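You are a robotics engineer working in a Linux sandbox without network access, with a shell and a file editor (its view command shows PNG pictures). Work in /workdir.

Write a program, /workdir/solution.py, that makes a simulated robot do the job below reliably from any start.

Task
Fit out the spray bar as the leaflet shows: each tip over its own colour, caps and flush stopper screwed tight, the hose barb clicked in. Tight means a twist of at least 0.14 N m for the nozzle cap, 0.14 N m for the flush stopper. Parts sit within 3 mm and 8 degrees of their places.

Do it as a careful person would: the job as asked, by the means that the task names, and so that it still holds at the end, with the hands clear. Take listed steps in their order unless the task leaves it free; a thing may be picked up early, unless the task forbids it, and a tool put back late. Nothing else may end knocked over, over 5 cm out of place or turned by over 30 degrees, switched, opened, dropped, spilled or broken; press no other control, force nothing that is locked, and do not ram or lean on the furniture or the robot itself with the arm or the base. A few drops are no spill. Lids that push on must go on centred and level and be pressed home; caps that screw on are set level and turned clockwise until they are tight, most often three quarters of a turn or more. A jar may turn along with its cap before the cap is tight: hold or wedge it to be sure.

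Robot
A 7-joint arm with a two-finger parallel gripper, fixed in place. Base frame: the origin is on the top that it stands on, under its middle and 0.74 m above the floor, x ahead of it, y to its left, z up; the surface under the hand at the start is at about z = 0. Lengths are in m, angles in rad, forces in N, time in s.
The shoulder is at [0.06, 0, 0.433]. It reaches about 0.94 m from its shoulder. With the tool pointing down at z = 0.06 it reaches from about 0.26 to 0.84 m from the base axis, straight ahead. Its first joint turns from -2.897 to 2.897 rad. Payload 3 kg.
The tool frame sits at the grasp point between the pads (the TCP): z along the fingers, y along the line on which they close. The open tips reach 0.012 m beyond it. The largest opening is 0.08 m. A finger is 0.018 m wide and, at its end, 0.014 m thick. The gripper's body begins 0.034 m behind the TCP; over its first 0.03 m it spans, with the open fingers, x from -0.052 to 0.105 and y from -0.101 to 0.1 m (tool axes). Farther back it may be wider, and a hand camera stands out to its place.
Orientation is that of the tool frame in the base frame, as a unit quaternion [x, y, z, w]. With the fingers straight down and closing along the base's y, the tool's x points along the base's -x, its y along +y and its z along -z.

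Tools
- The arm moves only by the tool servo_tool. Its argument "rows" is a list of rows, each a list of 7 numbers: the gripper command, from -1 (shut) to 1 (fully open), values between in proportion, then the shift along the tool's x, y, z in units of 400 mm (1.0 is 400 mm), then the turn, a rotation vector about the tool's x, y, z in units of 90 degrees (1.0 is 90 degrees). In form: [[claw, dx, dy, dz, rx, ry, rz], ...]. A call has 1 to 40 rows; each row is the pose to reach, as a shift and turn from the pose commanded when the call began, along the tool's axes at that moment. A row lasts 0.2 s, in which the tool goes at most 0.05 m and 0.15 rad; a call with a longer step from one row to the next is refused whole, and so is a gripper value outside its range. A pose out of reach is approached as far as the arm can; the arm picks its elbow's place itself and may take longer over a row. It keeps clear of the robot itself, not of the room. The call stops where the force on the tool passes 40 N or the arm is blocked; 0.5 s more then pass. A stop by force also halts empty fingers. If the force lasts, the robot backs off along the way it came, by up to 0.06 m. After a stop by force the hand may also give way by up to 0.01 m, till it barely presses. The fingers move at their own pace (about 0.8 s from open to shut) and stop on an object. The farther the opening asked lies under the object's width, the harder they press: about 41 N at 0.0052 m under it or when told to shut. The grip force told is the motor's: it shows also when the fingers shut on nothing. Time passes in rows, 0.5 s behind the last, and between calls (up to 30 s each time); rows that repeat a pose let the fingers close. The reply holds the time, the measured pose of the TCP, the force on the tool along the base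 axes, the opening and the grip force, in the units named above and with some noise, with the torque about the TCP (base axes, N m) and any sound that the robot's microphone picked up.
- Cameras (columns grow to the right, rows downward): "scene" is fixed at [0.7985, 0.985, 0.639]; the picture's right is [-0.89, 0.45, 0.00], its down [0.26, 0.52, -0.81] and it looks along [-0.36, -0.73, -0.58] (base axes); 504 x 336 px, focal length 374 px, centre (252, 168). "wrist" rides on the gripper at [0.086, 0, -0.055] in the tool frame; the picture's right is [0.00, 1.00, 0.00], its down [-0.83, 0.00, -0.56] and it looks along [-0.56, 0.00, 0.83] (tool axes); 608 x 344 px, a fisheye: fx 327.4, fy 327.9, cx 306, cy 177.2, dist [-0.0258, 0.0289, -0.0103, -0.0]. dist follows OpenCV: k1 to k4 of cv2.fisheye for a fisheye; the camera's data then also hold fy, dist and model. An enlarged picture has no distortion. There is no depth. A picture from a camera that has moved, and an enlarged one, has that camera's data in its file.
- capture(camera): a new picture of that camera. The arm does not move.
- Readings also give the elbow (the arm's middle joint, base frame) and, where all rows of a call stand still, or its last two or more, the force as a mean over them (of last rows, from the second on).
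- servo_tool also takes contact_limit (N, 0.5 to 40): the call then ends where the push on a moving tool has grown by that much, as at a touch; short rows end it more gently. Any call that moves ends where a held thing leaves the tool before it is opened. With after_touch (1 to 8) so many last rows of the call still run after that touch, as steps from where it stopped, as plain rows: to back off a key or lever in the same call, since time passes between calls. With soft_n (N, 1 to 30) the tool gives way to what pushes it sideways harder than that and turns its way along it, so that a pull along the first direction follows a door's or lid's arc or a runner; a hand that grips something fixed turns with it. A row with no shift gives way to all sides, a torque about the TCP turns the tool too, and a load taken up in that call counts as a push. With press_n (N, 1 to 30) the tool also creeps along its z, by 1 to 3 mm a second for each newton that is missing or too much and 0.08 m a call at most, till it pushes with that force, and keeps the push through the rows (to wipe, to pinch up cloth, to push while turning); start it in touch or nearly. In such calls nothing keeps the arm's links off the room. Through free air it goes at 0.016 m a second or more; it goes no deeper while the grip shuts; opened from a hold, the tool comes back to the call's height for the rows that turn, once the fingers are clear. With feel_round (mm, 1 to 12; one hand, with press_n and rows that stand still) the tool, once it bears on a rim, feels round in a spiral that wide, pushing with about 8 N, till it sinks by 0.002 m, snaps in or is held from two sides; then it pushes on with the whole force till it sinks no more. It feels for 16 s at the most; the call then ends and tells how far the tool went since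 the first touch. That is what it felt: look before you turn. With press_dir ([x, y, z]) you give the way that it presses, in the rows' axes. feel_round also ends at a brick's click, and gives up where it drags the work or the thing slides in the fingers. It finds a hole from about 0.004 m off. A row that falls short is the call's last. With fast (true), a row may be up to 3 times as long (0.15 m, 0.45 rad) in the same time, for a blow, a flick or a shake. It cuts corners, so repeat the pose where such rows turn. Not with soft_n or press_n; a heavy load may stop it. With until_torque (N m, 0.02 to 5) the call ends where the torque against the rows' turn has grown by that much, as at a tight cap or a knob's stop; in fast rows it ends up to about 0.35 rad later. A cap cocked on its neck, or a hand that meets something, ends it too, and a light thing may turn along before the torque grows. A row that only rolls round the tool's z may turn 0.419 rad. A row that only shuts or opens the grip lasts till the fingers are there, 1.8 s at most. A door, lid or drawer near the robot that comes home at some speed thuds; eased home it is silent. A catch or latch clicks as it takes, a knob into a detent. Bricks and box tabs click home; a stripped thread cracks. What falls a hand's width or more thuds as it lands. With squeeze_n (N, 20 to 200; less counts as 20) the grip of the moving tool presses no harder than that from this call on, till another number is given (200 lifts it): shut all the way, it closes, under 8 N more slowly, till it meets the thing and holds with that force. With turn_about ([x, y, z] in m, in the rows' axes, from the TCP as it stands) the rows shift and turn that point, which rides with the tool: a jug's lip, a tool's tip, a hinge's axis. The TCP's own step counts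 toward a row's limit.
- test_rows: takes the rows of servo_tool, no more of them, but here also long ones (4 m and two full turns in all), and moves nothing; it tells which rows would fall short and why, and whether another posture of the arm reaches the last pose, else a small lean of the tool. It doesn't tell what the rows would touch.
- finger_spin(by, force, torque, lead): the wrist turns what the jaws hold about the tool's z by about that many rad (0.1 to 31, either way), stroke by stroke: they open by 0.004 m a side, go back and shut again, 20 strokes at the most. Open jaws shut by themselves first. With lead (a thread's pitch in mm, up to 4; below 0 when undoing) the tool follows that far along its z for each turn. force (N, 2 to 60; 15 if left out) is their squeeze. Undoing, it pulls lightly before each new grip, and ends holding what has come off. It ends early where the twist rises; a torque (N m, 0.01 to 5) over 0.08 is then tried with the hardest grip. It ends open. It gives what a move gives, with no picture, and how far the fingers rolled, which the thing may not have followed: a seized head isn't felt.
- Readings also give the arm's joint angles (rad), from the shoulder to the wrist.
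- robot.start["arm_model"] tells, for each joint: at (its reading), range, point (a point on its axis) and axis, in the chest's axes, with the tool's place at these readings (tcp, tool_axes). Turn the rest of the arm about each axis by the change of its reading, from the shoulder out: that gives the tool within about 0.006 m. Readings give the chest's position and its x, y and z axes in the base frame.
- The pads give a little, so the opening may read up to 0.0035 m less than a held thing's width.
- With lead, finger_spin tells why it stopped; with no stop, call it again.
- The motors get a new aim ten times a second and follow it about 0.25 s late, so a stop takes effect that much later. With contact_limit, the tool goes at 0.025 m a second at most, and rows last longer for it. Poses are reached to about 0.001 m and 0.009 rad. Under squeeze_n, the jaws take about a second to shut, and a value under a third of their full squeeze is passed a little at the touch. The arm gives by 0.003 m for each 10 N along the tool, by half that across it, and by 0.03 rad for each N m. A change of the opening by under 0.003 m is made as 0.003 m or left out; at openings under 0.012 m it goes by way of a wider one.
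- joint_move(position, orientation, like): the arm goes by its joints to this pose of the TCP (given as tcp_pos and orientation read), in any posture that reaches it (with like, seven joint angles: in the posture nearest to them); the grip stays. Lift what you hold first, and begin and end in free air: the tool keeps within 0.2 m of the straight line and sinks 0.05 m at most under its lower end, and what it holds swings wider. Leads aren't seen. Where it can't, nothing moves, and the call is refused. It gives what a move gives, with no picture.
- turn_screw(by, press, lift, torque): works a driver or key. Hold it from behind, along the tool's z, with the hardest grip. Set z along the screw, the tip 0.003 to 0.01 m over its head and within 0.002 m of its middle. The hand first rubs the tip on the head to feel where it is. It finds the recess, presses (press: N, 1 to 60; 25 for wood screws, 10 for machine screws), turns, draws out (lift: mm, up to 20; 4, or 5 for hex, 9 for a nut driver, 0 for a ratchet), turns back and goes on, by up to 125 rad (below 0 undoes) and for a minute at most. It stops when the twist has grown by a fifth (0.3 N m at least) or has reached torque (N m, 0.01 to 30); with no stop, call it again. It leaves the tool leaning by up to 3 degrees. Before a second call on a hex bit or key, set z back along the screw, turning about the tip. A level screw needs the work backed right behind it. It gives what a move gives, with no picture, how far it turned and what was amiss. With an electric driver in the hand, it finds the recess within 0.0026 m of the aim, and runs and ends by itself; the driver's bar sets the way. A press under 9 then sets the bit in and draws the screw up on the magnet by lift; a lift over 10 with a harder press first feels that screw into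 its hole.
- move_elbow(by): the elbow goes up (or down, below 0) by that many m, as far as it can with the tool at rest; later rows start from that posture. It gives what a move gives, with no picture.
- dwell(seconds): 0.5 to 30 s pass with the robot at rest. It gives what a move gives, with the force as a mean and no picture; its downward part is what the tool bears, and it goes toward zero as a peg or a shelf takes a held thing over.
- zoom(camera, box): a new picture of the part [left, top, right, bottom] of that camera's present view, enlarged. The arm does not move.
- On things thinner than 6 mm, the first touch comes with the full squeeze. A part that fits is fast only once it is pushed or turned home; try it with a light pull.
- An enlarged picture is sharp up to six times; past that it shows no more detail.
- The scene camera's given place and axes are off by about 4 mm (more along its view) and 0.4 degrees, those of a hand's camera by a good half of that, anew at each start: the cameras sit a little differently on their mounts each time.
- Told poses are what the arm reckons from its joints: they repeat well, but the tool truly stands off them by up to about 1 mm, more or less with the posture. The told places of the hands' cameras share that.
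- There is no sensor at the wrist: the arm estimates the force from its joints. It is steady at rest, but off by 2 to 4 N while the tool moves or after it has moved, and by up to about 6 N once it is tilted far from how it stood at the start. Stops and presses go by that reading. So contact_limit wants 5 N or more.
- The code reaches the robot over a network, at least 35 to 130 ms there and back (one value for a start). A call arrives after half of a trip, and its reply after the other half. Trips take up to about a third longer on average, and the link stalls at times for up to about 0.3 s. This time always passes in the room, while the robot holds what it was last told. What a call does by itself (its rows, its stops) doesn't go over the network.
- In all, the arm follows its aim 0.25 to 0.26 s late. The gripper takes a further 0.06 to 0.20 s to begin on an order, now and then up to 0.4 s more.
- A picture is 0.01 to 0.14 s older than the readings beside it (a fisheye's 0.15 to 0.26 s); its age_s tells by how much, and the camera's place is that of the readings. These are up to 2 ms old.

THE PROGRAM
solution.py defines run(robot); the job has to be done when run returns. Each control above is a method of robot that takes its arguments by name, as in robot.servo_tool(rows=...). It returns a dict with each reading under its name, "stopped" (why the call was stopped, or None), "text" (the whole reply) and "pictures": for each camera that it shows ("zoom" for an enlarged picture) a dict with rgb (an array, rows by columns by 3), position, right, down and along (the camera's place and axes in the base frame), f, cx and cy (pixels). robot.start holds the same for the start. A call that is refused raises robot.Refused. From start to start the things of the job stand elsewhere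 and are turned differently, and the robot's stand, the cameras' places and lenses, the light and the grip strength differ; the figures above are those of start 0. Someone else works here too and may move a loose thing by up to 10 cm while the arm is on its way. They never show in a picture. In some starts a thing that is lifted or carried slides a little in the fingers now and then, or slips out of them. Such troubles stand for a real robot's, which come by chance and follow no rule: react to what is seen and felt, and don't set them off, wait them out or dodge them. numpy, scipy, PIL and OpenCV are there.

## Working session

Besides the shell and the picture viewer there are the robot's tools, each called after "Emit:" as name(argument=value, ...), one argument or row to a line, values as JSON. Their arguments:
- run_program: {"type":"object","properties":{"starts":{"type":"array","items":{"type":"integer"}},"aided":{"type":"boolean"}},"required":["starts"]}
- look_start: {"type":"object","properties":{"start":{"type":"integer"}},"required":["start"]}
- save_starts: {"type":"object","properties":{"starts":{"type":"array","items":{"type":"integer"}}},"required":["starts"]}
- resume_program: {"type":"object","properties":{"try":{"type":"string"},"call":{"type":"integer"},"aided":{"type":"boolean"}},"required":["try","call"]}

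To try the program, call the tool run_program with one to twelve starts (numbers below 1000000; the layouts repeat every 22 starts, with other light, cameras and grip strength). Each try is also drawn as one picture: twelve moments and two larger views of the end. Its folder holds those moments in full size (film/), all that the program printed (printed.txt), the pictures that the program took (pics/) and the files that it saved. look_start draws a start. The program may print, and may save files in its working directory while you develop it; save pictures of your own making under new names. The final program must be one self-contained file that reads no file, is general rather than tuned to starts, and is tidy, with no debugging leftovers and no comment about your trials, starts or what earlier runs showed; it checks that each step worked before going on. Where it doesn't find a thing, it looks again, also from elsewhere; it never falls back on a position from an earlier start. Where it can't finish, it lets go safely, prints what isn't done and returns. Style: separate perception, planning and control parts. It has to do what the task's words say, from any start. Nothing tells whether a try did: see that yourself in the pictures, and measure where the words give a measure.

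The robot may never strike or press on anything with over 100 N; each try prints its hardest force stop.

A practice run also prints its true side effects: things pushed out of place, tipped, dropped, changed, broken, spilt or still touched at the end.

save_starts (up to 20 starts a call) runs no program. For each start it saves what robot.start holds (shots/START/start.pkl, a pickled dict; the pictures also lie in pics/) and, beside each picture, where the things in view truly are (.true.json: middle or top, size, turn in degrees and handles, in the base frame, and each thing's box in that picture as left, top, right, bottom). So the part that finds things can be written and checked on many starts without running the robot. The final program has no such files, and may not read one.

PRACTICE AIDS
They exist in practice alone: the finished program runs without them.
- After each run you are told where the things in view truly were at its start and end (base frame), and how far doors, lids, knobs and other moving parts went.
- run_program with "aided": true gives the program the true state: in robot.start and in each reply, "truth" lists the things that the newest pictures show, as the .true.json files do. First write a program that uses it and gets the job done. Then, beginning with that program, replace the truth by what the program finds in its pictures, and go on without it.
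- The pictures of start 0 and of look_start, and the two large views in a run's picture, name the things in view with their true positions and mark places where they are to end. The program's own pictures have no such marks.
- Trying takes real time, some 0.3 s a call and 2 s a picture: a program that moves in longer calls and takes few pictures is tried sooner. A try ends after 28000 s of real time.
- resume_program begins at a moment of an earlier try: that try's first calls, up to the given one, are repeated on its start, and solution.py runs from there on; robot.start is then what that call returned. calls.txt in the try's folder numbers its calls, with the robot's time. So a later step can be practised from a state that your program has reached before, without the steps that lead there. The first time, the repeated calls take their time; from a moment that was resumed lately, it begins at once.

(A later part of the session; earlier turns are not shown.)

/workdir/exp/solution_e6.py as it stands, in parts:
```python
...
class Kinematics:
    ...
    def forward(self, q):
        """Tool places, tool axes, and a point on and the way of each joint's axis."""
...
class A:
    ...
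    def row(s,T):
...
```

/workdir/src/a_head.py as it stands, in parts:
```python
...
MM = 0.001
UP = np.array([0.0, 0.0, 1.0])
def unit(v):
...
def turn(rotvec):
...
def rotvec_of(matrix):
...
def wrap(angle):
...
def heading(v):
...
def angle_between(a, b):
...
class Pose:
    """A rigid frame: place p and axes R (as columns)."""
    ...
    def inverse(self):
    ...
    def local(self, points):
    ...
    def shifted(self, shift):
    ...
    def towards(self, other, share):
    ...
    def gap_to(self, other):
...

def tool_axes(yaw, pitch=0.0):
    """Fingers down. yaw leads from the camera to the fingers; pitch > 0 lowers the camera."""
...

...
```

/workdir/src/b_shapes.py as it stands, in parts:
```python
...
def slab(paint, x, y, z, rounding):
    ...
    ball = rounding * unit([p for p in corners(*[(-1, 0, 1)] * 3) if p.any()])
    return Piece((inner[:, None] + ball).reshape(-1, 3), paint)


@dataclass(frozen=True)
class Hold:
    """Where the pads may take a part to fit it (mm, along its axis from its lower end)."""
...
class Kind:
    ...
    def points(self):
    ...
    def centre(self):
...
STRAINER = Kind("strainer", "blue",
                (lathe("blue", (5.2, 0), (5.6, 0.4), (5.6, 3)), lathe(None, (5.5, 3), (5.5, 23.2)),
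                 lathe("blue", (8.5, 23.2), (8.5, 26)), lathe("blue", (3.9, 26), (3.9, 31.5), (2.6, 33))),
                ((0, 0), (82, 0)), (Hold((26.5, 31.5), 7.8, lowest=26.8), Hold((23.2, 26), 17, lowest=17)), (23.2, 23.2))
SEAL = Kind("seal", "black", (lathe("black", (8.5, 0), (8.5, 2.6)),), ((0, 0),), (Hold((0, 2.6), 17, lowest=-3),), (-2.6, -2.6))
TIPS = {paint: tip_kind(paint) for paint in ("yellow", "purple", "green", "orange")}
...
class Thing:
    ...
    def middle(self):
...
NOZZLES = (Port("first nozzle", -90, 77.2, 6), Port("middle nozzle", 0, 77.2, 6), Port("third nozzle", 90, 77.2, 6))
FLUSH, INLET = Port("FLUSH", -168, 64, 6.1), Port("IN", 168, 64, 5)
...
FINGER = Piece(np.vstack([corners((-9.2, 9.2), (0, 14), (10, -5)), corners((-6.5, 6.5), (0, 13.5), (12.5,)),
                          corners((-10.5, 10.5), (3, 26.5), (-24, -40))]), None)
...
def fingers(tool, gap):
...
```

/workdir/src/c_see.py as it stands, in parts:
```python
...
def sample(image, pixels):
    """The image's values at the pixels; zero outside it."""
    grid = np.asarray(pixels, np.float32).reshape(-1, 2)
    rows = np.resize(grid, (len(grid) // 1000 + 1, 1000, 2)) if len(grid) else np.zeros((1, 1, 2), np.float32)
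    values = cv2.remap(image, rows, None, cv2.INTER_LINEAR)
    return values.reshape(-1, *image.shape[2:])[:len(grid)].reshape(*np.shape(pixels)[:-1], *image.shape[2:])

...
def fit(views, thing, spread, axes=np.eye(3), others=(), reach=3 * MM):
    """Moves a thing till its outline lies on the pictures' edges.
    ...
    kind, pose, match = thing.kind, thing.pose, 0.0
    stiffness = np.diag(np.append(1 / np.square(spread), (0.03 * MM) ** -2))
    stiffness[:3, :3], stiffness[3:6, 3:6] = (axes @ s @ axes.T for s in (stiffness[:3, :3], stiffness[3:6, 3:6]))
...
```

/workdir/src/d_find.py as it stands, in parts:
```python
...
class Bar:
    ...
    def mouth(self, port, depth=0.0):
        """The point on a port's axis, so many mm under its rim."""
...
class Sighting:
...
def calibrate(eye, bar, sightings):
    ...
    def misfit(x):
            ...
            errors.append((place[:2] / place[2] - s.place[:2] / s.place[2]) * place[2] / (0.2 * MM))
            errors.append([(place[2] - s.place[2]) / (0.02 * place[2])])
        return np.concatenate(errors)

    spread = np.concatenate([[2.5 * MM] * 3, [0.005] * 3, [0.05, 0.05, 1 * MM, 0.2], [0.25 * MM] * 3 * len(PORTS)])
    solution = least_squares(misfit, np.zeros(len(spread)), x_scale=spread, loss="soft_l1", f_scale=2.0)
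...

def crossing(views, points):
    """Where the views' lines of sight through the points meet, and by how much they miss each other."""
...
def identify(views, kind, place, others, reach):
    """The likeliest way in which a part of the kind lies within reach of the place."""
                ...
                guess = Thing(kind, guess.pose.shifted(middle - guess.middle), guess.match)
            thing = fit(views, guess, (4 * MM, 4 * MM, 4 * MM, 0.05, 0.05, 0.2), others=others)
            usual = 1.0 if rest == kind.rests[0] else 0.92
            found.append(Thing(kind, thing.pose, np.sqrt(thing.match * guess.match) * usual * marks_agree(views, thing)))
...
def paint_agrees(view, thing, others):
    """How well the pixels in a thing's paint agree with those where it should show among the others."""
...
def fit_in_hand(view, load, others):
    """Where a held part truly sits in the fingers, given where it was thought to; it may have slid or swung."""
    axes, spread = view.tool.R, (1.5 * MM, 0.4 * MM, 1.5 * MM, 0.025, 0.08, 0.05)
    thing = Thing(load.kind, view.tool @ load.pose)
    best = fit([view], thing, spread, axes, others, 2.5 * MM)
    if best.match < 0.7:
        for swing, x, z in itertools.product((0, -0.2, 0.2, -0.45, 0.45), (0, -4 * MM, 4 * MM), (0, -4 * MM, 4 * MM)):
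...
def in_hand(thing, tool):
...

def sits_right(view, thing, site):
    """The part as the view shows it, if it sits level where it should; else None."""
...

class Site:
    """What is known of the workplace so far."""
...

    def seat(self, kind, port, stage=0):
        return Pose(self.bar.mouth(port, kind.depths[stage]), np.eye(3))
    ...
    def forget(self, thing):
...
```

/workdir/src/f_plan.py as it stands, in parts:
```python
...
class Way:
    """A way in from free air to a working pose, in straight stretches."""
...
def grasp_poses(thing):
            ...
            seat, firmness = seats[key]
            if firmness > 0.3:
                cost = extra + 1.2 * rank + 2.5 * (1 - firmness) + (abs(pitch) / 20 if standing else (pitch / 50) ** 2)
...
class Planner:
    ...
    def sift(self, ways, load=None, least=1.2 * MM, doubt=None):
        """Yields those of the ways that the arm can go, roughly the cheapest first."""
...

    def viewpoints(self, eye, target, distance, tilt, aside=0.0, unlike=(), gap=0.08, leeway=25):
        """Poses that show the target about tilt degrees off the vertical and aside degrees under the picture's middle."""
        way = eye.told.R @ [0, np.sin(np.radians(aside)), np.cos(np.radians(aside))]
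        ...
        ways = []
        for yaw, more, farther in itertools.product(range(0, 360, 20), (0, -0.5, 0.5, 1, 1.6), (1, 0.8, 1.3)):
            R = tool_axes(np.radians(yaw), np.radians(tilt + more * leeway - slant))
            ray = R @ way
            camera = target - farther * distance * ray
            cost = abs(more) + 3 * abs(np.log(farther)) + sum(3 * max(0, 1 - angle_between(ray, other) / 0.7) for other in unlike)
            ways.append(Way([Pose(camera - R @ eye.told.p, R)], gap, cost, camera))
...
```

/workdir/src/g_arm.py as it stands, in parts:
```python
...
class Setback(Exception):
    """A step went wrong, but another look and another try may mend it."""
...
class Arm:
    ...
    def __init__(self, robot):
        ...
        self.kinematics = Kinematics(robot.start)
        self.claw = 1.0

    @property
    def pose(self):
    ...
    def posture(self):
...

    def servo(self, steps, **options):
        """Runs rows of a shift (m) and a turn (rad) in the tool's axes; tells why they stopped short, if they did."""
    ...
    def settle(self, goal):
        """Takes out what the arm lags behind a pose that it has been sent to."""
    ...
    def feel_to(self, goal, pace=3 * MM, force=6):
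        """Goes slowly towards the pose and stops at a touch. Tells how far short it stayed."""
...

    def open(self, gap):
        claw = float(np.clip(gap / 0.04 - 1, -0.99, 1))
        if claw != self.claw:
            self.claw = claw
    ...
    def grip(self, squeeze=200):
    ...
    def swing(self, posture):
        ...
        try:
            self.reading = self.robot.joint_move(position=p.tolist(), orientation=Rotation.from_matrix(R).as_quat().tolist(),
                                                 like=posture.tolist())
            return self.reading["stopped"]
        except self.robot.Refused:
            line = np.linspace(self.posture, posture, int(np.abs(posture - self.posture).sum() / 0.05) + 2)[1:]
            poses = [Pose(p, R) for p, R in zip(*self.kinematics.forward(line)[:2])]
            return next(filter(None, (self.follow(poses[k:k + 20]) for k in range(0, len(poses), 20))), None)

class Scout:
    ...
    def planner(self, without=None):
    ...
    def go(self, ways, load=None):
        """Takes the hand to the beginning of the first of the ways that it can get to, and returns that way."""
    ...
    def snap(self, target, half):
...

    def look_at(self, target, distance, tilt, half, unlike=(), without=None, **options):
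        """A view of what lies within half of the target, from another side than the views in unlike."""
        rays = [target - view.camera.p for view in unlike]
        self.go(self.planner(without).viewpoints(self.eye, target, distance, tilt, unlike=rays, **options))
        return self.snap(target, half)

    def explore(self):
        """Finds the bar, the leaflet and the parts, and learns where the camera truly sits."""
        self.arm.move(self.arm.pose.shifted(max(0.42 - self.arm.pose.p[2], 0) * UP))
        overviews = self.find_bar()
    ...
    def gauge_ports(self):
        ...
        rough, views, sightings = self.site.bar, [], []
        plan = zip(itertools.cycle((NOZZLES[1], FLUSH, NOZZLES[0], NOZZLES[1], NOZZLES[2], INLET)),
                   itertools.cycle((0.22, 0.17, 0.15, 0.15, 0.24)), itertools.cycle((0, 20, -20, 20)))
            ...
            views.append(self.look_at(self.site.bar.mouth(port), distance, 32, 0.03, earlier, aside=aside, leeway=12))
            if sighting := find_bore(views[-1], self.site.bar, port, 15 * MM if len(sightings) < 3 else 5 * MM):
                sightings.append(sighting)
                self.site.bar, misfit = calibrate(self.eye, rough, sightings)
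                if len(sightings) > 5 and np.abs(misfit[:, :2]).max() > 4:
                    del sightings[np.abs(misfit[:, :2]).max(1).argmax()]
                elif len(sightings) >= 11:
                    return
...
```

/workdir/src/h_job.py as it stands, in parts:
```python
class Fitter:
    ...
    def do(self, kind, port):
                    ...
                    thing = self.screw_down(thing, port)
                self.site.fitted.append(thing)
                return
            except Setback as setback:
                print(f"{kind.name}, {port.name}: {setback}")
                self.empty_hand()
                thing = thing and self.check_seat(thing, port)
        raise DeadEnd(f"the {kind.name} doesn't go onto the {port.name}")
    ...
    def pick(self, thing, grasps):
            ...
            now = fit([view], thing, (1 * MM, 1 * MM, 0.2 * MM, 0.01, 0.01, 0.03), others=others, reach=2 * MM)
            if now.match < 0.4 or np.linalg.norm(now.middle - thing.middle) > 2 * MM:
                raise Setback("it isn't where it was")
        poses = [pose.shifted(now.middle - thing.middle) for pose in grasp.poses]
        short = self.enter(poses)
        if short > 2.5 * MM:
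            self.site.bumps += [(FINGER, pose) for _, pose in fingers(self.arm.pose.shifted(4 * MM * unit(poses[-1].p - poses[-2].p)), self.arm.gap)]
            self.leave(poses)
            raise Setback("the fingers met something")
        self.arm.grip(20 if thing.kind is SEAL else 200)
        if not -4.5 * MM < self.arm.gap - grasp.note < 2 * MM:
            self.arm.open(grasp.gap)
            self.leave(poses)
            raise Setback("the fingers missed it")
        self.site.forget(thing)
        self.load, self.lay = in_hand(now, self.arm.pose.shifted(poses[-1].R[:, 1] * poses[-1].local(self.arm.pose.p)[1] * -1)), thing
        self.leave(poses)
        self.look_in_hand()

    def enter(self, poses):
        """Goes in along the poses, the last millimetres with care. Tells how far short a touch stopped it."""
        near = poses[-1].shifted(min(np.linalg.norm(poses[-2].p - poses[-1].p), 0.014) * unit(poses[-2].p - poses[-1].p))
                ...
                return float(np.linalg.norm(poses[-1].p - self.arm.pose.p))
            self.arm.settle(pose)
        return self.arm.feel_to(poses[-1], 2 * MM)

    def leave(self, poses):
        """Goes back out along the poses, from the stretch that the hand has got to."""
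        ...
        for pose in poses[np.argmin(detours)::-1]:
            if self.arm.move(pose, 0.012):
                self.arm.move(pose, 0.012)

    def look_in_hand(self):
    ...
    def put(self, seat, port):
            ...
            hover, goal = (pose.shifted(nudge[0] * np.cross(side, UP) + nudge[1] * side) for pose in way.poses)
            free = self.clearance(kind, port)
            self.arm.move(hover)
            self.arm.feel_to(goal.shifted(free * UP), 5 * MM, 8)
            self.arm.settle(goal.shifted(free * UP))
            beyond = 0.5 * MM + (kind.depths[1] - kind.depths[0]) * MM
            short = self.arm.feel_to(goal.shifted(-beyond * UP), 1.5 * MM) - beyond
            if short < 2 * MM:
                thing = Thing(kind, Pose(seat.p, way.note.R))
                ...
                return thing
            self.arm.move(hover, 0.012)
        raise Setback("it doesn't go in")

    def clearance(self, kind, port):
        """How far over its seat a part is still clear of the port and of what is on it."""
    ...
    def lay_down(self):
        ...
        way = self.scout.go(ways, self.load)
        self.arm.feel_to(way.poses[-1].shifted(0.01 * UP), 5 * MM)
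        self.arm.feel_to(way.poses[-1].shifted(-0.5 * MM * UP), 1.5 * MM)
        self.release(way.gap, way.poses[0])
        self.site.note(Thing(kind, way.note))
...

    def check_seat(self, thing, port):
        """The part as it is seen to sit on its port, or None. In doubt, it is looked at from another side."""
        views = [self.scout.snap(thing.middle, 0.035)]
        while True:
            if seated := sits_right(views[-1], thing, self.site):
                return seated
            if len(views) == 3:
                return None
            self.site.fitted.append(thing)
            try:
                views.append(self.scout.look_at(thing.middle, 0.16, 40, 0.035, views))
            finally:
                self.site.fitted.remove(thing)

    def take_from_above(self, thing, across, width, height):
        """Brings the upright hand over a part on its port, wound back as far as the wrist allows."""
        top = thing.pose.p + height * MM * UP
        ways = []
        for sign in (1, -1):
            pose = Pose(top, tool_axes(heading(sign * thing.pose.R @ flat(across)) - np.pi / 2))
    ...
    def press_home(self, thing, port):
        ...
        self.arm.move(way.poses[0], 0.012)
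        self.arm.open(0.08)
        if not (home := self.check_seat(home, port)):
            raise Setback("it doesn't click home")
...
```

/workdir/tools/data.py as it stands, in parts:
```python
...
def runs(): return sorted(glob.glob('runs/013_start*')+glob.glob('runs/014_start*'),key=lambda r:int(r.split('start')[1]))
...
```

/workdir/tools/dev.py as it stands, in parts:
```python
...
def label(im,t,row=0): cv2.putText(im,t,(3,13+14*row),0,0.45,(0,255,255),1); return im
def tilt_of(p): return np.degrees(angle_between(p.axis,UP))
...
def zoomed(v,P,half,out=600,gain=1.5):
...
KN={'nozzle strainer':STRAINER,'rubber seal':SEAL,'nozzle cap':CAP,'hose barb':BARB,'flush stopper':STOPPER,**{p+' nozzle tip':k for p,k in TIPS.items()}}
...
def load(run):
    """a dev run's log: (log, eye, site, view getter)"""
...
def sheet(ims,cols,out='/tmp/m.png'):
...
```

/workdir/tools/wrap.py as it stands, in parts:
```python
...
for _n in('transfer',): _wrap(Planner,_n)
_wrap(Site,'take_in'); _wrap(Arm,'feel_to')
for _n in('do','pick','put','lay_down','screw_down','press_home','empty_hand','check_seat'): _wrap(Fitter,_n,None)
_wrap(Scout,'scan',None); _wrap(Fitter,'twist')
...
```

View /tmp/m.png

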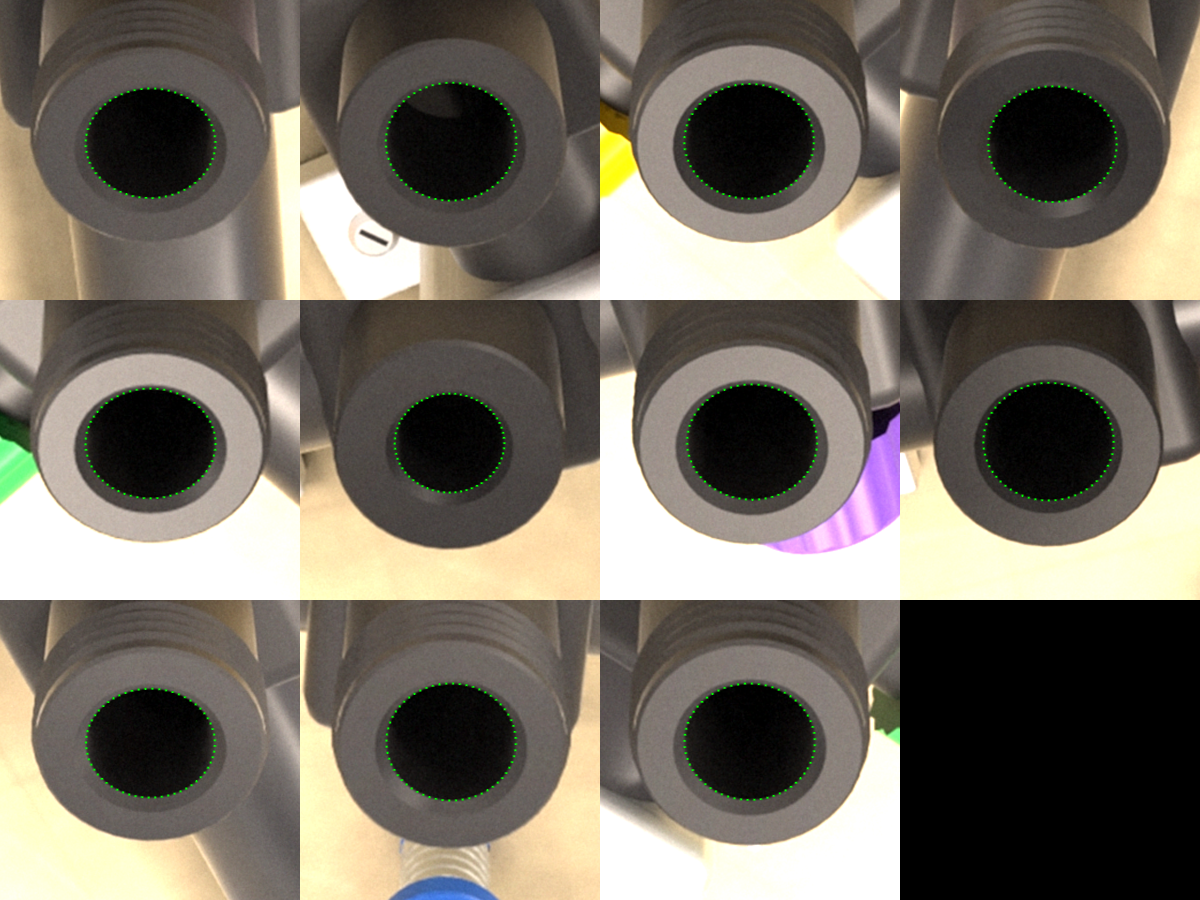

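```bash
cd /workdir && cat > /tmp/c.py <<'E'
exec(open('tools/dev.py').read())
G,eye,site,V=load('015')
eye.mount=eye.told@Pose(np.array([0.7,-2.6,-5.8])*MM,turn(np.array([-2.6,1.1,3.2])*MM)); site.bar=Bar(Pose(site.bar.pose.p*[1,1,0],site.bar.pose.R),{},{})
ims=[]
for n in(37,39,40,45,46,47,48,55,56,58,59,19):
    v=V(n); P=v.loads[0].middle-[0,0,0.002] if v.loads else site.bar.mouth(NOZZLES[0],-5) if 47<=n<=58 else np.array([0.647,0.513,0.017]) if n<40 else np.array([0.566,0.435,0.002])
    im,w=zoomed(v,P,0.02,300,2.0); ims.append(label(im,str(n)))
sheet(ims,4)
for a,b,k,P in((16,17,STRAINER,[0.694,0.371,0]),(22,23,STRAINER,[0.632,0.335,0]),(34,35,SEAL,[0.682,0.548,0.015]),(37,38,SEAL,[0.647,0.513,0.015]),(42,43,SEAL,[0.612,0.477,0.015]),(59,60,SEAL,[0.566,0.435,0])):
    t=identify([V(a),V(b)],k,np.array(P),site.fixtures,0.012); print(k.name,t.middle*1000,t.floor*1000,tilt_of(t.pose),t.match)
for n in(19,20,25,26,40,45,46,54,55):
    v=V(n); t=v.loads[0]; t=Thing(t.kind,t.pose.shifted([0,0,-0.0025])); r=fit_in_hand(v,in_hand(t,v.tool),[]); r=Thing(r.kind,v.tool@r.pose,r.match)
    print(n,r.middle*1000,tilt_of(r.pose),r.match,[(x['centre'],x['tilt']) for x in v.truth if KN.get(x['name']) is t.kind and np.linalg.norm(r.middle-x['centre'])<0.01])
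import collections
print(collections.Counter(t['foot_top_z'][0] for r in runs() for t in log(r)[-1]['truth'] if t['tilt']==0 and 'foot_top_z' in t))
E
export PYTHONPATH=$PYTHONPATH:.; python3 /tmp/c.py
```

```text
strainer [694.681  372.2726  17.0457] 0.380463275039515 1.9257084783424825 0.8055428382868627
strainer [632.5556 335.5783  17.0239] 0.26239765986853086 3.170566226050733 0.758519325723107
seal [682.6142 549.021   17.8535] 16.36514556953277 1.272625370239139 0.930001347829017
seal [647.1097 513.8976  18.7881] 17.464199128814514 0.16186419362341314 0.9774528186766119
seal [612.0682 478.3463  18.3892] 16.890891400075223 1.3391833840038447 0.9772697579354848
seal [566.3839 436.1393   3.3634] 1.9337432942870247 0.8771793505878881 0.983685691902182
19 [694.8073 371.9651  77.7186] 4.216850886889981 0.7437679767608643 [([0.694, 0.371, 0.077], 2)]
20 [371.3527 209.2219 115.8542] 1.3520583677404112 0.750136137008667 [([0.371, 0.208, 0.115], 5)]
25 [630.9183 336.7345  77.561 ] 4.204606628690554 0.7571412920951843 [([0.631, 0.335, 0.076], 1)]
26 [434.2182 272.8996 116.1695] 0.5058832107225495 0.7465605735778809 [([0.434, 0.272, 0.115], 5)]
40 [646.5475 519.5282  75.1714] 3.6934942993541995 0.7489191889762878 [([0.648, 0.514, 0.077], 10)]
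45 [611.5437 477.7005  79.3592] 5.567662822854396 0.9686183333396912 [([0.611, 0.476, 0.078], 9)]
46 [371.7137 209.0656 130.8838] 2.6676863813678553 0.878121554851532 [([0.371, 0.208, 0.13], 4)]
54 [683.2411 550.2371  79.2476] 5.584358679067927 1.0 [([0.683, 0.548, 0.077], 6)]
55 [371.4016 209.2739 131.8301] 0.8697077134149893 0.2744738757610321 [([0.372, 0.207, 0.131], 28)]
Counter({0.0: 212, 0.015: 66, 0.011: 22, 0.005: 6})
```

View /tmp/m.png

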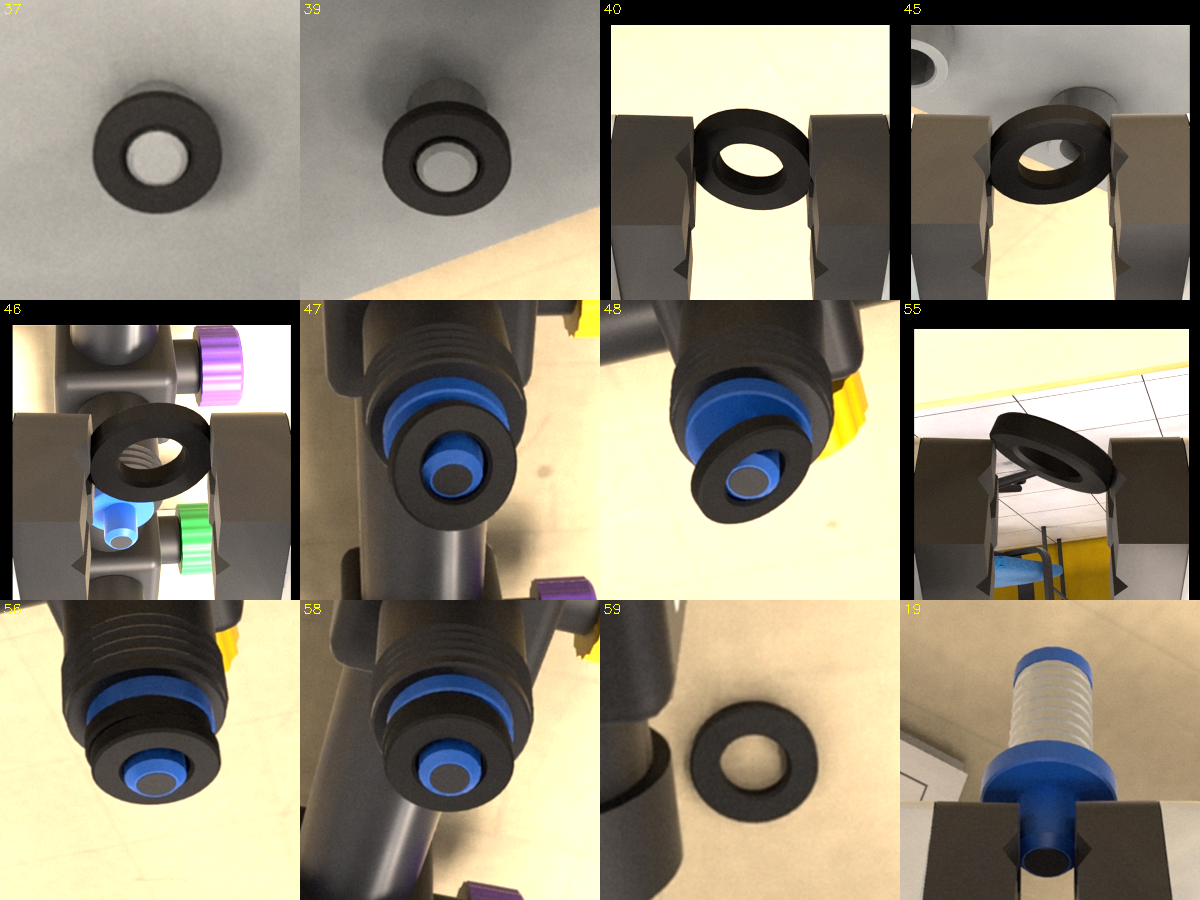

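```bash
cd /workdir && cat > tools/ed.py <<'E'
def sub(path,*pairs):
    path='/workdir/src/'+path if '/' not in path else path; s=open(path).read()
    for a,b in zip(pairs[::2],pairs[1::2]):
        if isinstance(a,tuple):
            i=s.index(a[0]); j=s.index(a[1],i+1) if a[1] else len(s); s=s[:i]+b+s[j:]
        else:
            assert s.count(a)==1,(s.count(a),a); s=s.replace(a,b)
    open(path,'w').write(s)
E
export PYTHONPATH=$PYTHONPATH:.; python3 - <<'E'
from tools.ed import sub
sub('d_find.py',
'''            errors.append([(place[2] - s.place[2]) / (0.02 * place[2])])
''','',
'[2.5 * MM] * 3, [0.005] * 3, [0.05, 0.05, 1 * MM, 0.2], [0.25 * MM]','[2.5 * MM, 2.5 * MM, 6 * MM], [0.005] * 3, [0.05, 0.05, 0.6 * MM, 0.2], [0.2 * MM]',
'reshape(-1, 3)\n\n\ndef find_leaflet','reshape(-1, 2)\n\n\ndef find_leaflet',
'''            thing = fit(views, guess, (4 * MM, 4 * MM, 4 * MM, 0.05, 0.05, 0.2), others=others)
''','''            thing = fit_firmly(views, guess, (4 * MM, 4 * MM, 4 * MM, 0.005, 0.005, 0.2), (4 * MM, 4 * MM, 4 * MM, 0.08, 0.08, 0.2), others=others)
''',
'def crossing(','''def fit_firmly(views, thing, firm, loose, **options):
    """Fits with the firm spread, unless the loose one explains the pictures clearly better."""
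    first = fit(views, thing, firm, **options)
    second = fit(views, thing, loose, **options) if first.match < 0.9 else first
    return second if second.match > first.match + 0.08 else first


def crossing(''',
'''    best = fit([view], thing, spread, axes, others, 2.5 * MM)
''','''    best = fit_firmly([view], thing, (0.4 * MM, 0.3 * MM, 0.2 * MM, 0.02, 0.008, 0.03), spread, axes=axes, others=others, reach=2.5 * MM)
''',
'(1.5 * MM, 0.4 * MM, 1.5 * MM, 0.025, 0.08, 0.05)','(1.5 * MM, 0.4 * MM, 1.5 * MM, 0.25 if load.kind is SEAL else 0.03, 0.1, 0.05)',
('def sits_right','class Site'),'''def seal_shows(view, seal, site):
    """How well the view agrees with a seal lying flat on its strainer, and how well with a bare strainer."""
    strainer = min(site.fitted, key=lambda other: np.linalg.norm(other.middle - seal.middle))
    return [paint_agrees(view, strainer, site.bar.solids + solids) for solids in (seal.solids, [])]


def sits_right(view, thing, site):
    """The part as the view shows it, if it sits level where it should; else None."""
    if thing.kind is SEAL:
        covered, bare = seal_shows(view, thing, site)
        return thing if covered > max(0.55, bare + 0.1) else None
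    seen = fit([view], thing, (0.4 * MM, 0.4 * MM, 2 * MM, 0.03, 0.03, 0.15), others=site.fixtures, reach=2.5 * MM)
    off = seen.pose.p - thing.pose.p
    if seen.match > 0.55 and np.hypot(*off[:2]) < 2 * MM and abs(off[2]) < 2 * MM and angle_between(seen.pose.axis, UP) < 0.1:
        return Thing(thing.kind, Pose(thing.pose.p, turn(heading(seen.pose.R[:, 0]) * UP)), seen.match)
    return None


''')
sub('c_see.py','(0.03 * MM) ** -2','(0.06 * MM) ** -2')
sub('b_shapes.py','(8.5, 0), (8.5, 2.6)),), ((0, 0),), (Hold((0, 2.6), 17, lowest=-3),), (-2.6, -2.6))','(8.5, 0), (8.5, 2.9)),), ((0, 0),), (Hold((0, 2.9), 17, lowest=-3),), (-2.6, -2.6))')
sub('f_plan.py',
'aside=0.0, unlike=(), gap=0.08, leeway=25):\n        """Poses that show the target about tilt degrees off the vertical and aside degrees under the picture\'s middle."""',
'gap, unlike=(), aside=0.0, rolls=(0,), leeway=25):\n        """Poses that show the target about tilt degrees off the vertical, from other sides than the rays in unlike.\n\n        The target comes aside degrees under the picture\'s middle; the camera is rolled by one of the rolls.\n        """',
'''        for yaw, more, farther in itertools.product(range(0, 360, 20), (0, -0.5, 0.5, 1, 1.6), (1, 0.8, 1.3)):
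            R = tool_axes(np.radians(yaw), np.radians(tilt + more * leeway - slant))
            ray = R @ way
''','''        for yaw, more, farther, roll in itertools.product(range(0, 360, 20), (0, -0.5, 0.5, 1, 1.6), (1, 0.8, 1.3), rolls):
            R = tool_axes(np.radians(yaw), np.radians(tilt + more * leeway - slant)) @ turn(np.radians(roll) * way)
            ray = R @ way
''',
'angle_between(ray, other) / 0.7','angle_between(ray, other) / 0.8',
'if firmness > 0.3:','if firmness > 0.15:')
sub('g_arm.py',
'''        self.claw = 1.0
''','''        self.claw = 1.0
        self.aim = self.pose     # the pose last commanded, from which rows are reckoned
''',
('    def servo(','    def open('),'''    def _take(self, reading, aim):
        self.reading = reading
        distance, angle = aim.gap_to(self.pose)
        self.aim = aim if distance < 1.4 * MM and angle < 0.016 and not reading["stopped"] else self.pose
        return reading["stopped"]

    def servo(self, steps, **options):
        """Runs rows of a shift (m) and a turn (rad) in the tool's axes; tells why they stopped short, if they did."""
        steps = np.asarray(steps, float)
        rows = [[self.claw, *row] for row in (steps / np.repeat([0.4, np.pi / 2], 3)).tolist()]
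        return self._take(self.robot.servo_tool(rows=rows, **options), self.aim @ Pose(steps[-1, :3], turn(steps[-1, 3:])))

    def follow(self, poses, **options):
        for first in range(0, len(poses), 40):
            steps = [self.aim.inverse() @ pose for pose in poses[first:first + 40]]
            if stopped := self.servo([[*step.p, *rotvec_of(step.R)] for step in steps], **options):
                return stopped
        return None

    def move(self, goal, pace=0.012, **options):
        """Goes straight to the pose, by pace metres in a row."""
        return self.follow(line(self.aim, goal, pace), **options)

    def feel_along(self, poses, slow=0.008, force=7):
        """Goes through the poses, the last slow metres creeping, and stops at a touch. Tells how far short it stayed."""
        goal, way = poses[-1], poses[-1].p - poses[-2].p
        near = goal.shifted(-min(slow, np.linalg.norm(way)) * unit(way))
        corners = [self.aim, *poses[:-1], near]
        rows = [pose for a, b in zip(corners, corners[1:]) for pose in line(a, b, 5 * MM) + [b]] + line(near, goal, 1.5 * MM)
        return goal.gap_to(self.pose)[0] if self.follow(rows, contact_limit=force) else 0.0

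''',
'''            self.reading = self.robot.joint_move(position=p.tolist(), orientation=Rotation.from_matrix(R).as_quat().tolist(),
                                                 like=posture.tolist())
            return self.reading["stopped"]
''','''            return self._take(self.robot.joint_move(position=p.tolist(), orientation=Rotation.from_matrix(R).as_quat().tolist(),
                                                    like=posture.tolist()), Pose(p, R))
''',
'''            line = np.linspace(self.posture, posture, int(np.abs(posture - self.posture).sum() / 0.05) + 2)[1:]
            poses = [Pose(p, R) for p, R in zip(*self.kinematics.forward(line)[:2])]
''','''            postures = np.linspace(self.posture, posture, int(np.abs(posture - self.posture).sum() / 0.05) + 2)[1:]
            poses = [Pose(p, R) for p, R in zip(*self.kinematics.forward(postures)[:2])]
''',
'''        if claw != self.claw:''','''        if abs(claw - self.claw) > 0.03 or self.claw == -1:''',
'''        self.go(self.planner(without).viewpoints(self.eye, target, distance, tilt, unlike=rays, **options))
''','''        gap = 0.08 if half > 0.1 or options.get("aside") else self.arm.gap
        self.go(self.planner().viewpoints(self.eye, target, distance, tilt, gap, rays, **options))
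''','unlike=(), without=None, **options','unlike=(), **options',
'self.arm.move(self.arm.pose.shifted(max(0.42 - self.arm.pose.p[2], 0) * UP))','self.arm.move(self.arm.pose.shifted(max(0.42 - self.arm.pose.p[2], 0) * UP), 0.03)',
('        plan = zip(','            if sighting :='),'''        plan = zip(itertools.cycle((NOZZLES[1], NOZZLES[0], FLUSH, NOZZLES[1], NOZZLES[2], INLET)), itertools.cycle((0.22, 0.17, 0.15, 0.15, 0.24)),
                   itertools.cycle(((0, (0,)), (20, (0,)), (-20, (0,)), (15, (90, -90)))))
        for port, distance, (aside, rolls) in itertools.islice(plan, 20):
            earlier = views[-2:] + [s.view for s in sightings if s.port is port]
            views.append(self.look_at(self.site.bar.mouth(port), distance, 30, 0.03, earlier, aside=aside, rolls=rolls, leeway=10))
''',
'np.abs(misfit[:, :2]).max() > 4','np.abs(misfit).max() > 4','np.abs(misfit[:, :2]).max(1)','np.abs(misfit).max(1)','len(sightings) >= 11','len(sightings) >= 12')
sub('a_head.py','def tool_axes(','''def line(start, goal, pace):
    """Poses that lead straight to the goal in steps of at most pace."""
    distance, angle = start.gap_to(goal)
    count = int(max(distance / pace, angle / 0.12)) + 1
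    return [start.towards(goal, k / count) for k in range(1, count + 1)]


def tool_axes(''')
sub('h_job.py',
'now.middle - thing.middle) > 2 * MM','now.middle - thing.middle) > 3 * MM',
('        poses = [pose.shifted(now','    def leave('),'''        poses = [pose.shifted(now.middle - thing.middle) for pose in grasp.poses]
        sink = 2.5 * MM if thing.kind is SEAL and not thing.perched else 0
        if self.arm.feel_along(poses[:-1] + [poses[-1].shifted(-sink * UP)]) > sink + 2.5 * MM:
            self.site.bumps += fingers(self.arm.pose.shifted(4 * MM * unit(poses[-1].p - poses[-2].p)), self.arm.gap)
            self.leave(poses)
            raise Setback("the fingers met something")
        self.arm.grip(20 if thing.kind is SEAL else 200)
        if not -4.5 * MM < self.arm.gap - grasp.note < 2 * MM:
            self.arm.open(grasp.gap)
            self.leave(poses)
            raise Setback("the fingers missed it")
        self.site.forget(thing)
        tool = self.arm.pose
        self.load, self.lay = in_hand(now, tool.shifted(tool.R[:, 1] * tool.local(poses[-1].p)[1])), thing
        self.leave(poses)
        self.look_in_hand()

''',
'''            if self.arm.move(pose, 0.012):
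                self.arm.move(pose, 0.012)
''','''            if self.arm.move(pose):
                self.arm.move(pose)
''',
('            free = self.clearance','            if short < 2 * MM'),'''            beyond = 0.5 * MM + (kind.depths[1] - kind.depths[0]) * MM
            short = self.arm.feel_along([hover, goal.shifted(-beyond * UP)], self.clearance(kind, port) + beyond, 6) - beyond
''',
'self.arm.move(hover, 0.012)\n        raise','self.arm.move(hover)\n        raise',
'''        self.arm.feel_to(way.poses[-1].shifted(0.01 * UP), 5 * MM)
        self.arm.feel_to(way.poses[-1].shifted(-0.5 * MM * UP), 1.5 * MM)
''','''        self.arm.feel_along([way.poses[0], way.poses[-1].shifted(-0.5 * MM * UP)])
''',
('    def check_seat','    def take_from_above'),'''    def check_seat(self, thing, port):
        """The part as it is seen to sit on its port, or None. In doubt, it is looked at from another side."""
        views = [self.scout.snap(thing.middle, 0.035)]
        while not (seated := sits_right(views[-1], thing, self.site)) and len(views) < 4:
            with self.site.also(thing):
                if thing.kind is SEAL and len(views) % 2:
                    self.pat_down(thing)
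                views.append(self.scout.look_at(thing.middle, 0.16, 40, 0.035, views))
        return seated

    def pat_down(self, seal):
        """Presses a seal that hangs askew down round the strainer's stem."""
        top = seal.pose.p + (2 * SEAL.centre[2] + FINGER.points[:, 2].max() + 1.5 * MM) * UP
        way = self.scout.go(self.scout.planner().sift(
            [Way([Pose(top + 0.03 * UP, R), Pose(top, R)], 11 * MM, 0) for R in map(tool_axes, np.radians(np.arange(0, 360, 30)))], least=0))
        self.arm.feel_along([way.poses[0], way.poses[-1].shifted(-2.5 * MM * UP)], 0.012)
        self.arm.move(way.poses[0])

''',
'''        self.site.fitted.append(thing)
        try:
            way = self.take_from_above(thing, *hold)
        finally:
            self.site.fitted.remove(thing)
        if self.enter(way.poses) > 2 * MM:''','''        with self.site.also(thing):
            way = self.take_from_above(thing, *hold)
        if self.arm.feel_along(way.poses) > 2 * MM:''',
'            self.arm.settle(pose)\n','            self.arm.move(pose)\n',
('''        self.site.fitted.append(thing)
        try:
            way = self.scout.go(Planner''','        self.arm.open(0.08)'),'''        planner = self.scout.planner()
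        with self.site.also(thing):
            way = self.scout.go(planner.sift(ways))
        self.arm.feel_along([way.poses[0], way.poses[-1].shifted(-0.015 * UP)], 0.03, 34)
        self.arm.move(way.poses[0])
''','        self.arm.open(0.08)\n','')
sub('d_find.py','''    def seat(self''','''    @contextlib.contextmanager
    def also(self, thing):
        """Counts a part in for a while that may or may not sit on its port."""
        self.fitted.append(thing)
        try:
            yield
        finally:
            self.fitted.remove(thing)

    def seat(self''')
sub('/workdir/tools/wrap.py',"_wrap(Arm,'feel_to')","_wrap(Arm,'feel_along')","'empty_hand','check_seat'","'empty_hand','check_seat','pat_down'")
E
tools/build.sh dev
```

```text
(no output)
```

Emit:
run_program(
  starts=[66,67,68],
  aided=true,
)

```text
start 66: the program ran to its end; ended at 1351 s after 693 calls; force stops 0; side effects: none; picture: runs/016_start66/film.png
truly, at the start (base frame, m): nozzle strainer middle [0.694, 0.371, 0.017], turned -89.0 degrees; rubber seal middle [0.682, 0.548, 0.017], turned -135.0 degrees; green nozzle tip middle [0.196, -0.02, 0.013], turned 160.0 degrees; nozzle strainer middle [0.632, 0.335, 0.017], turned 43.0 degrees; rubber seal middle [0.647, 0.513, 0.017], turned -135.0 degrees; purple nozzle tip middle [0.368, 0.1, 0.008], turned -150.0 degrees; nozzle strainer middle [0.48, 0.233, 0.017], turned 107.0 degrees; rubber seal middle [0.612, 0.477, 0.017], turned -135.0 degrees; yellow nozzle tip middle [0.41, 0.168, 0.008], turned 42.0 degrees; nozzle cap middle [0.253, -0.091, 0.01], turned 83.0 degrees; nozzle cap middle [0.246, 0.192, 0.01], turned -120.0 degrees; nozzle cap middle [0.427, 0.087, 0.01], turned 28.0 degrees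; hose barb middle [0.38, 0.376, 0.009], turned -170.0 degrees; flush stopper middle [0.473, 0.451, 0.008], turned 131.0 degrees; orange nozzle tip middle [0.249, 0.016, 0.019], turned -135.0 degrees; leaflet middle [0.682, 0.124, 0.133], turned -138.0 degrees
truly, at the end (base frame, m): rubber seal middle [0.499, 0.336, 0.081], turned -119.0 degrees; green nozzle tip middle [0.196, -0.02, 0.013], turned 160.0 degrees; purple nozzle tip middle [0.436, 0.271, 0.09], turned -124.0 degrees; nozzle cap middle [0.253, -0.091, 0.01], turned 83.0 degrees; nozzle cap middle [0.246, 0.192, 0.01], turned -120.0 degrees; hose barb middle [0.38, 0.376, 0.009], turned -170.0 degrees; flush stopper middle [0.473, 0.451, 0.008], turned 131.0 degrees; orange nozzle tip middle [0.249, 0.016, 0.019], turned -135.0 degrees; measuring jug middle [0.353, -0.382, 0.073], turned -152.0 degrees
strainer, first nozzle: no free way leads there
strainer, first nozzle: it doesn't go in
strainer, first nozzle: it doesn't go in
strainer, first nozzle: it doesn't go in
strainer, first nozzle: it doesn't go in
strainer, first nozzle: it doesn't go in
strainer, first nozzle: done
strainer, middle nozzle: no free way leads there
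strainer, middle nozzle: no free way leads there
strainer, middle nozzle: it doesn't go in
strainer, middle nozzle: it doesn't go in
strainer, middle nozzle: no free way leads there
strainer, middle nozzle: done
strainer, third nozzle: no free way leads there
strainer, third nozzle: it doesn't go in
strainer, third nozzle: done
seal, first nozzle: done
seal, middle nozzle: done
seal, third nozzle: done
yellow tip, first nozzle: done
purple tip, middle nozzle: done
green tip, third nozzle: the fingers missed it
green tip, third nozzle: the fingers missed it
green tip, third nozzle: the fingers missed it
green tip, third nozzle: the fingers missed it
Not done: row 1 steps farther than a row can; nothing moved
real 1733 s views 205

start 67: the program ran to its end; ended at 1018 s after 540 calls; force stops 0; side effects: none; picture: runs/016_start67/film.png
truly, at the start (base frame, m): nozzle strainer middle [0.575, 0.583, 0.017], turned -137.0 degrees; rubber seal middle [0.718, 0.442, 0.017], turned -135.0 degrees; green nozzle tip middle [0.406, 0.008, 0.008], turned 60.0 degrees; nozzle strainer middle [0.571, 0.378, 0.017], turned -78.0 degrees; rubber seal middle [0.682, 0.406, 0.017], turned -135.0 degrees; purple nozzle tip middle [0.325, 0.006, 0.008], turned 106.0 degrees; nozzle strainer middle [0.684, 0.267, 0.017], turned -87.0 degrees; rubber seal middle [0.647, 0.371, 0.017], turned -135.0 degrees; yellow nozzle tip middle [0.225, -0.231, 0.008], turned -157.0 degrees; nozzle cap middle [0.362, -0.132, 0.01], turned 114.0 degrees; nozzle cap middle [0.4, -0.077, 0.01], turned -38.0 degrees; nozzle cap middle [0.46, 0.032, 0.01], turned -172.0 degrees; hose barb middle [0.465, -0.052, 0.009], turned -97.0 degrees; flush stopper middle [0.297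, 0.219, 0.008], turned 14.0 degrees
truly, at the end (base frame, m): nozzle strainer middle [0.534, 0.23, 0.071], turned -135.0 degrees; nozzle strainer middle [0.47, 0.166, 0.071], turned -62.0 degrees; rubber seal middle [0.682, 0.406, 0.017], turned -135.0 degrees; rubber seal middle [0.415, 0.329, 0.002], turned -61.0 degrees; yellow nozzle tip middle [0.225, -0.231, 0.008], turned -157.0 degrees; nozzle cap middle [0.362, -0.132, 0.01], turned 114.0 degrees; nozzle cap middle [0.4, -0.077, 0.01], turned -38.0 degrees; nozzle cap middle [0.46, 0.032, 0.01], turned -172.0 degrees; hose barb middle [0.465, -0.052, 0.009], turned -97.0 degrees; flush stopper middle [0.297, 0.219, 0.008], turned 14.0 degrees
strainer, first nozzle: no free way leads there
strainer, first nozzle: it doesn't go in
strainer, first nozzle: it doesn't go in
strainer, first nozzle: done
strainer, middle nozzle: it doesn't go in
strainer, middle nozzle: no free way leads there
strainer, middle nozzle: done
strainer, third nozzle: the fingers missed it
strainer, third nozzle: it doesn't go in
strainer, third nozzle: it doesn't go in
strainer, third nozzle: it doesn't go in
strainer, third nozzle: done
seal, first nozzle: done
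seal, middle nozzle: it doesn't go in
seal, middle nozzle: the fingers missed it
seal, middle nozzle: the fingers missed it
seal, middle nozzle: the fingers missed it
seal, middle nozzle: the fingers missed it
seal, middle nozzle: the fingers missed it
seal, middle nozzle: the fingers missed it
seal, middle nozzle: the fingers missed it
Not done: the seal doesn't go onto the middle nozzle
real 1334 s views 169

start 68: the program ran to its end; ended at 313 s after 167 calls; force stops 0; side effects: none; picture: runs/016_start68/film.png
truly, at the start (base frame, m): nozzle strainer middle [0.605, -0.113, 0.017], turned -115.0 degrees; green nozzle tip middle [0.196, -0.117, 0.008], turned -52.0 degrees; nozzle strainer middle [0.545, -0.055, 0.017], turned -101.0 degrees; purple nozzle tip middle [0.3, -0.281, 0.008], turned -54.0 degrees; nozzle strainer middle [0.359, -0.267, 0.017], turned -36.0 degrees; yellow nozzle tip middle [0.233, -0.307, 0.008], turned -39.0 degrees; nozzle cap middle [0.31, -0.375, 0.01], turned 87.0 degrees; nozzle cap middle [0.441, -0.054, 0.01], turned 125.0 degrees; nozzle cap middle [0.211, -0.399, 0.01], turned 109.0 degrees; hose barb middle [0.662, -0.3, 0.009], turned 93.0 degrees; flush stopper middle [0.458, -0.136, 0.008], turned -81.0 degrees; leaflet middle [0.513, -0.557, 0.133], turned -170.0 degrees; orange nozzle tip middle [0.137, -0.265, 0.019], turned 180.0 degrees
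truly, at the end (base frame, m): nozzle strainer middle [0.605, -0.113, 0.017], turned -115.0 degrees; rubber seal middle [0.82, -0.195, 0.017], turned -180.0 degrees; nozzle strainer middle [0.545, -0.055, 0.017], turned -101.0 degrees; rubber seal middle [0.77, -0.195, 0.017], turned -180.0 degrees; nozzle strainer middle [0.61, 0.025, 0.017], turned -24.0 degrees; rubber seal middle [0.72, -0.195, 0.017], turned -180.0 degrees; nozzle cap middle [0.441, -0.054, 0.01], turned 125.0 degrees; hose barb middle [0.662, -0.3, 0.009], turned 93.0 degrees; flush stopper middle [0.458, -0.136, 0.008], turned -81.0 degrees
strainer, first nozzle: no free way leads there
strainer, first nozzle: no free way leads there
strainer, first nozzle: no free way leads there
strainer, first nozzle: no free way leads there
strainer, first nozzle: no free way leads there
strainer, first nozzle: no free way leads there
strainer, first nozzle: no free way leads there
strainer, first nozzle: no free way leads there
Not done: the strainer doesn't go onto the first nozzle
real 389 s views 51
```

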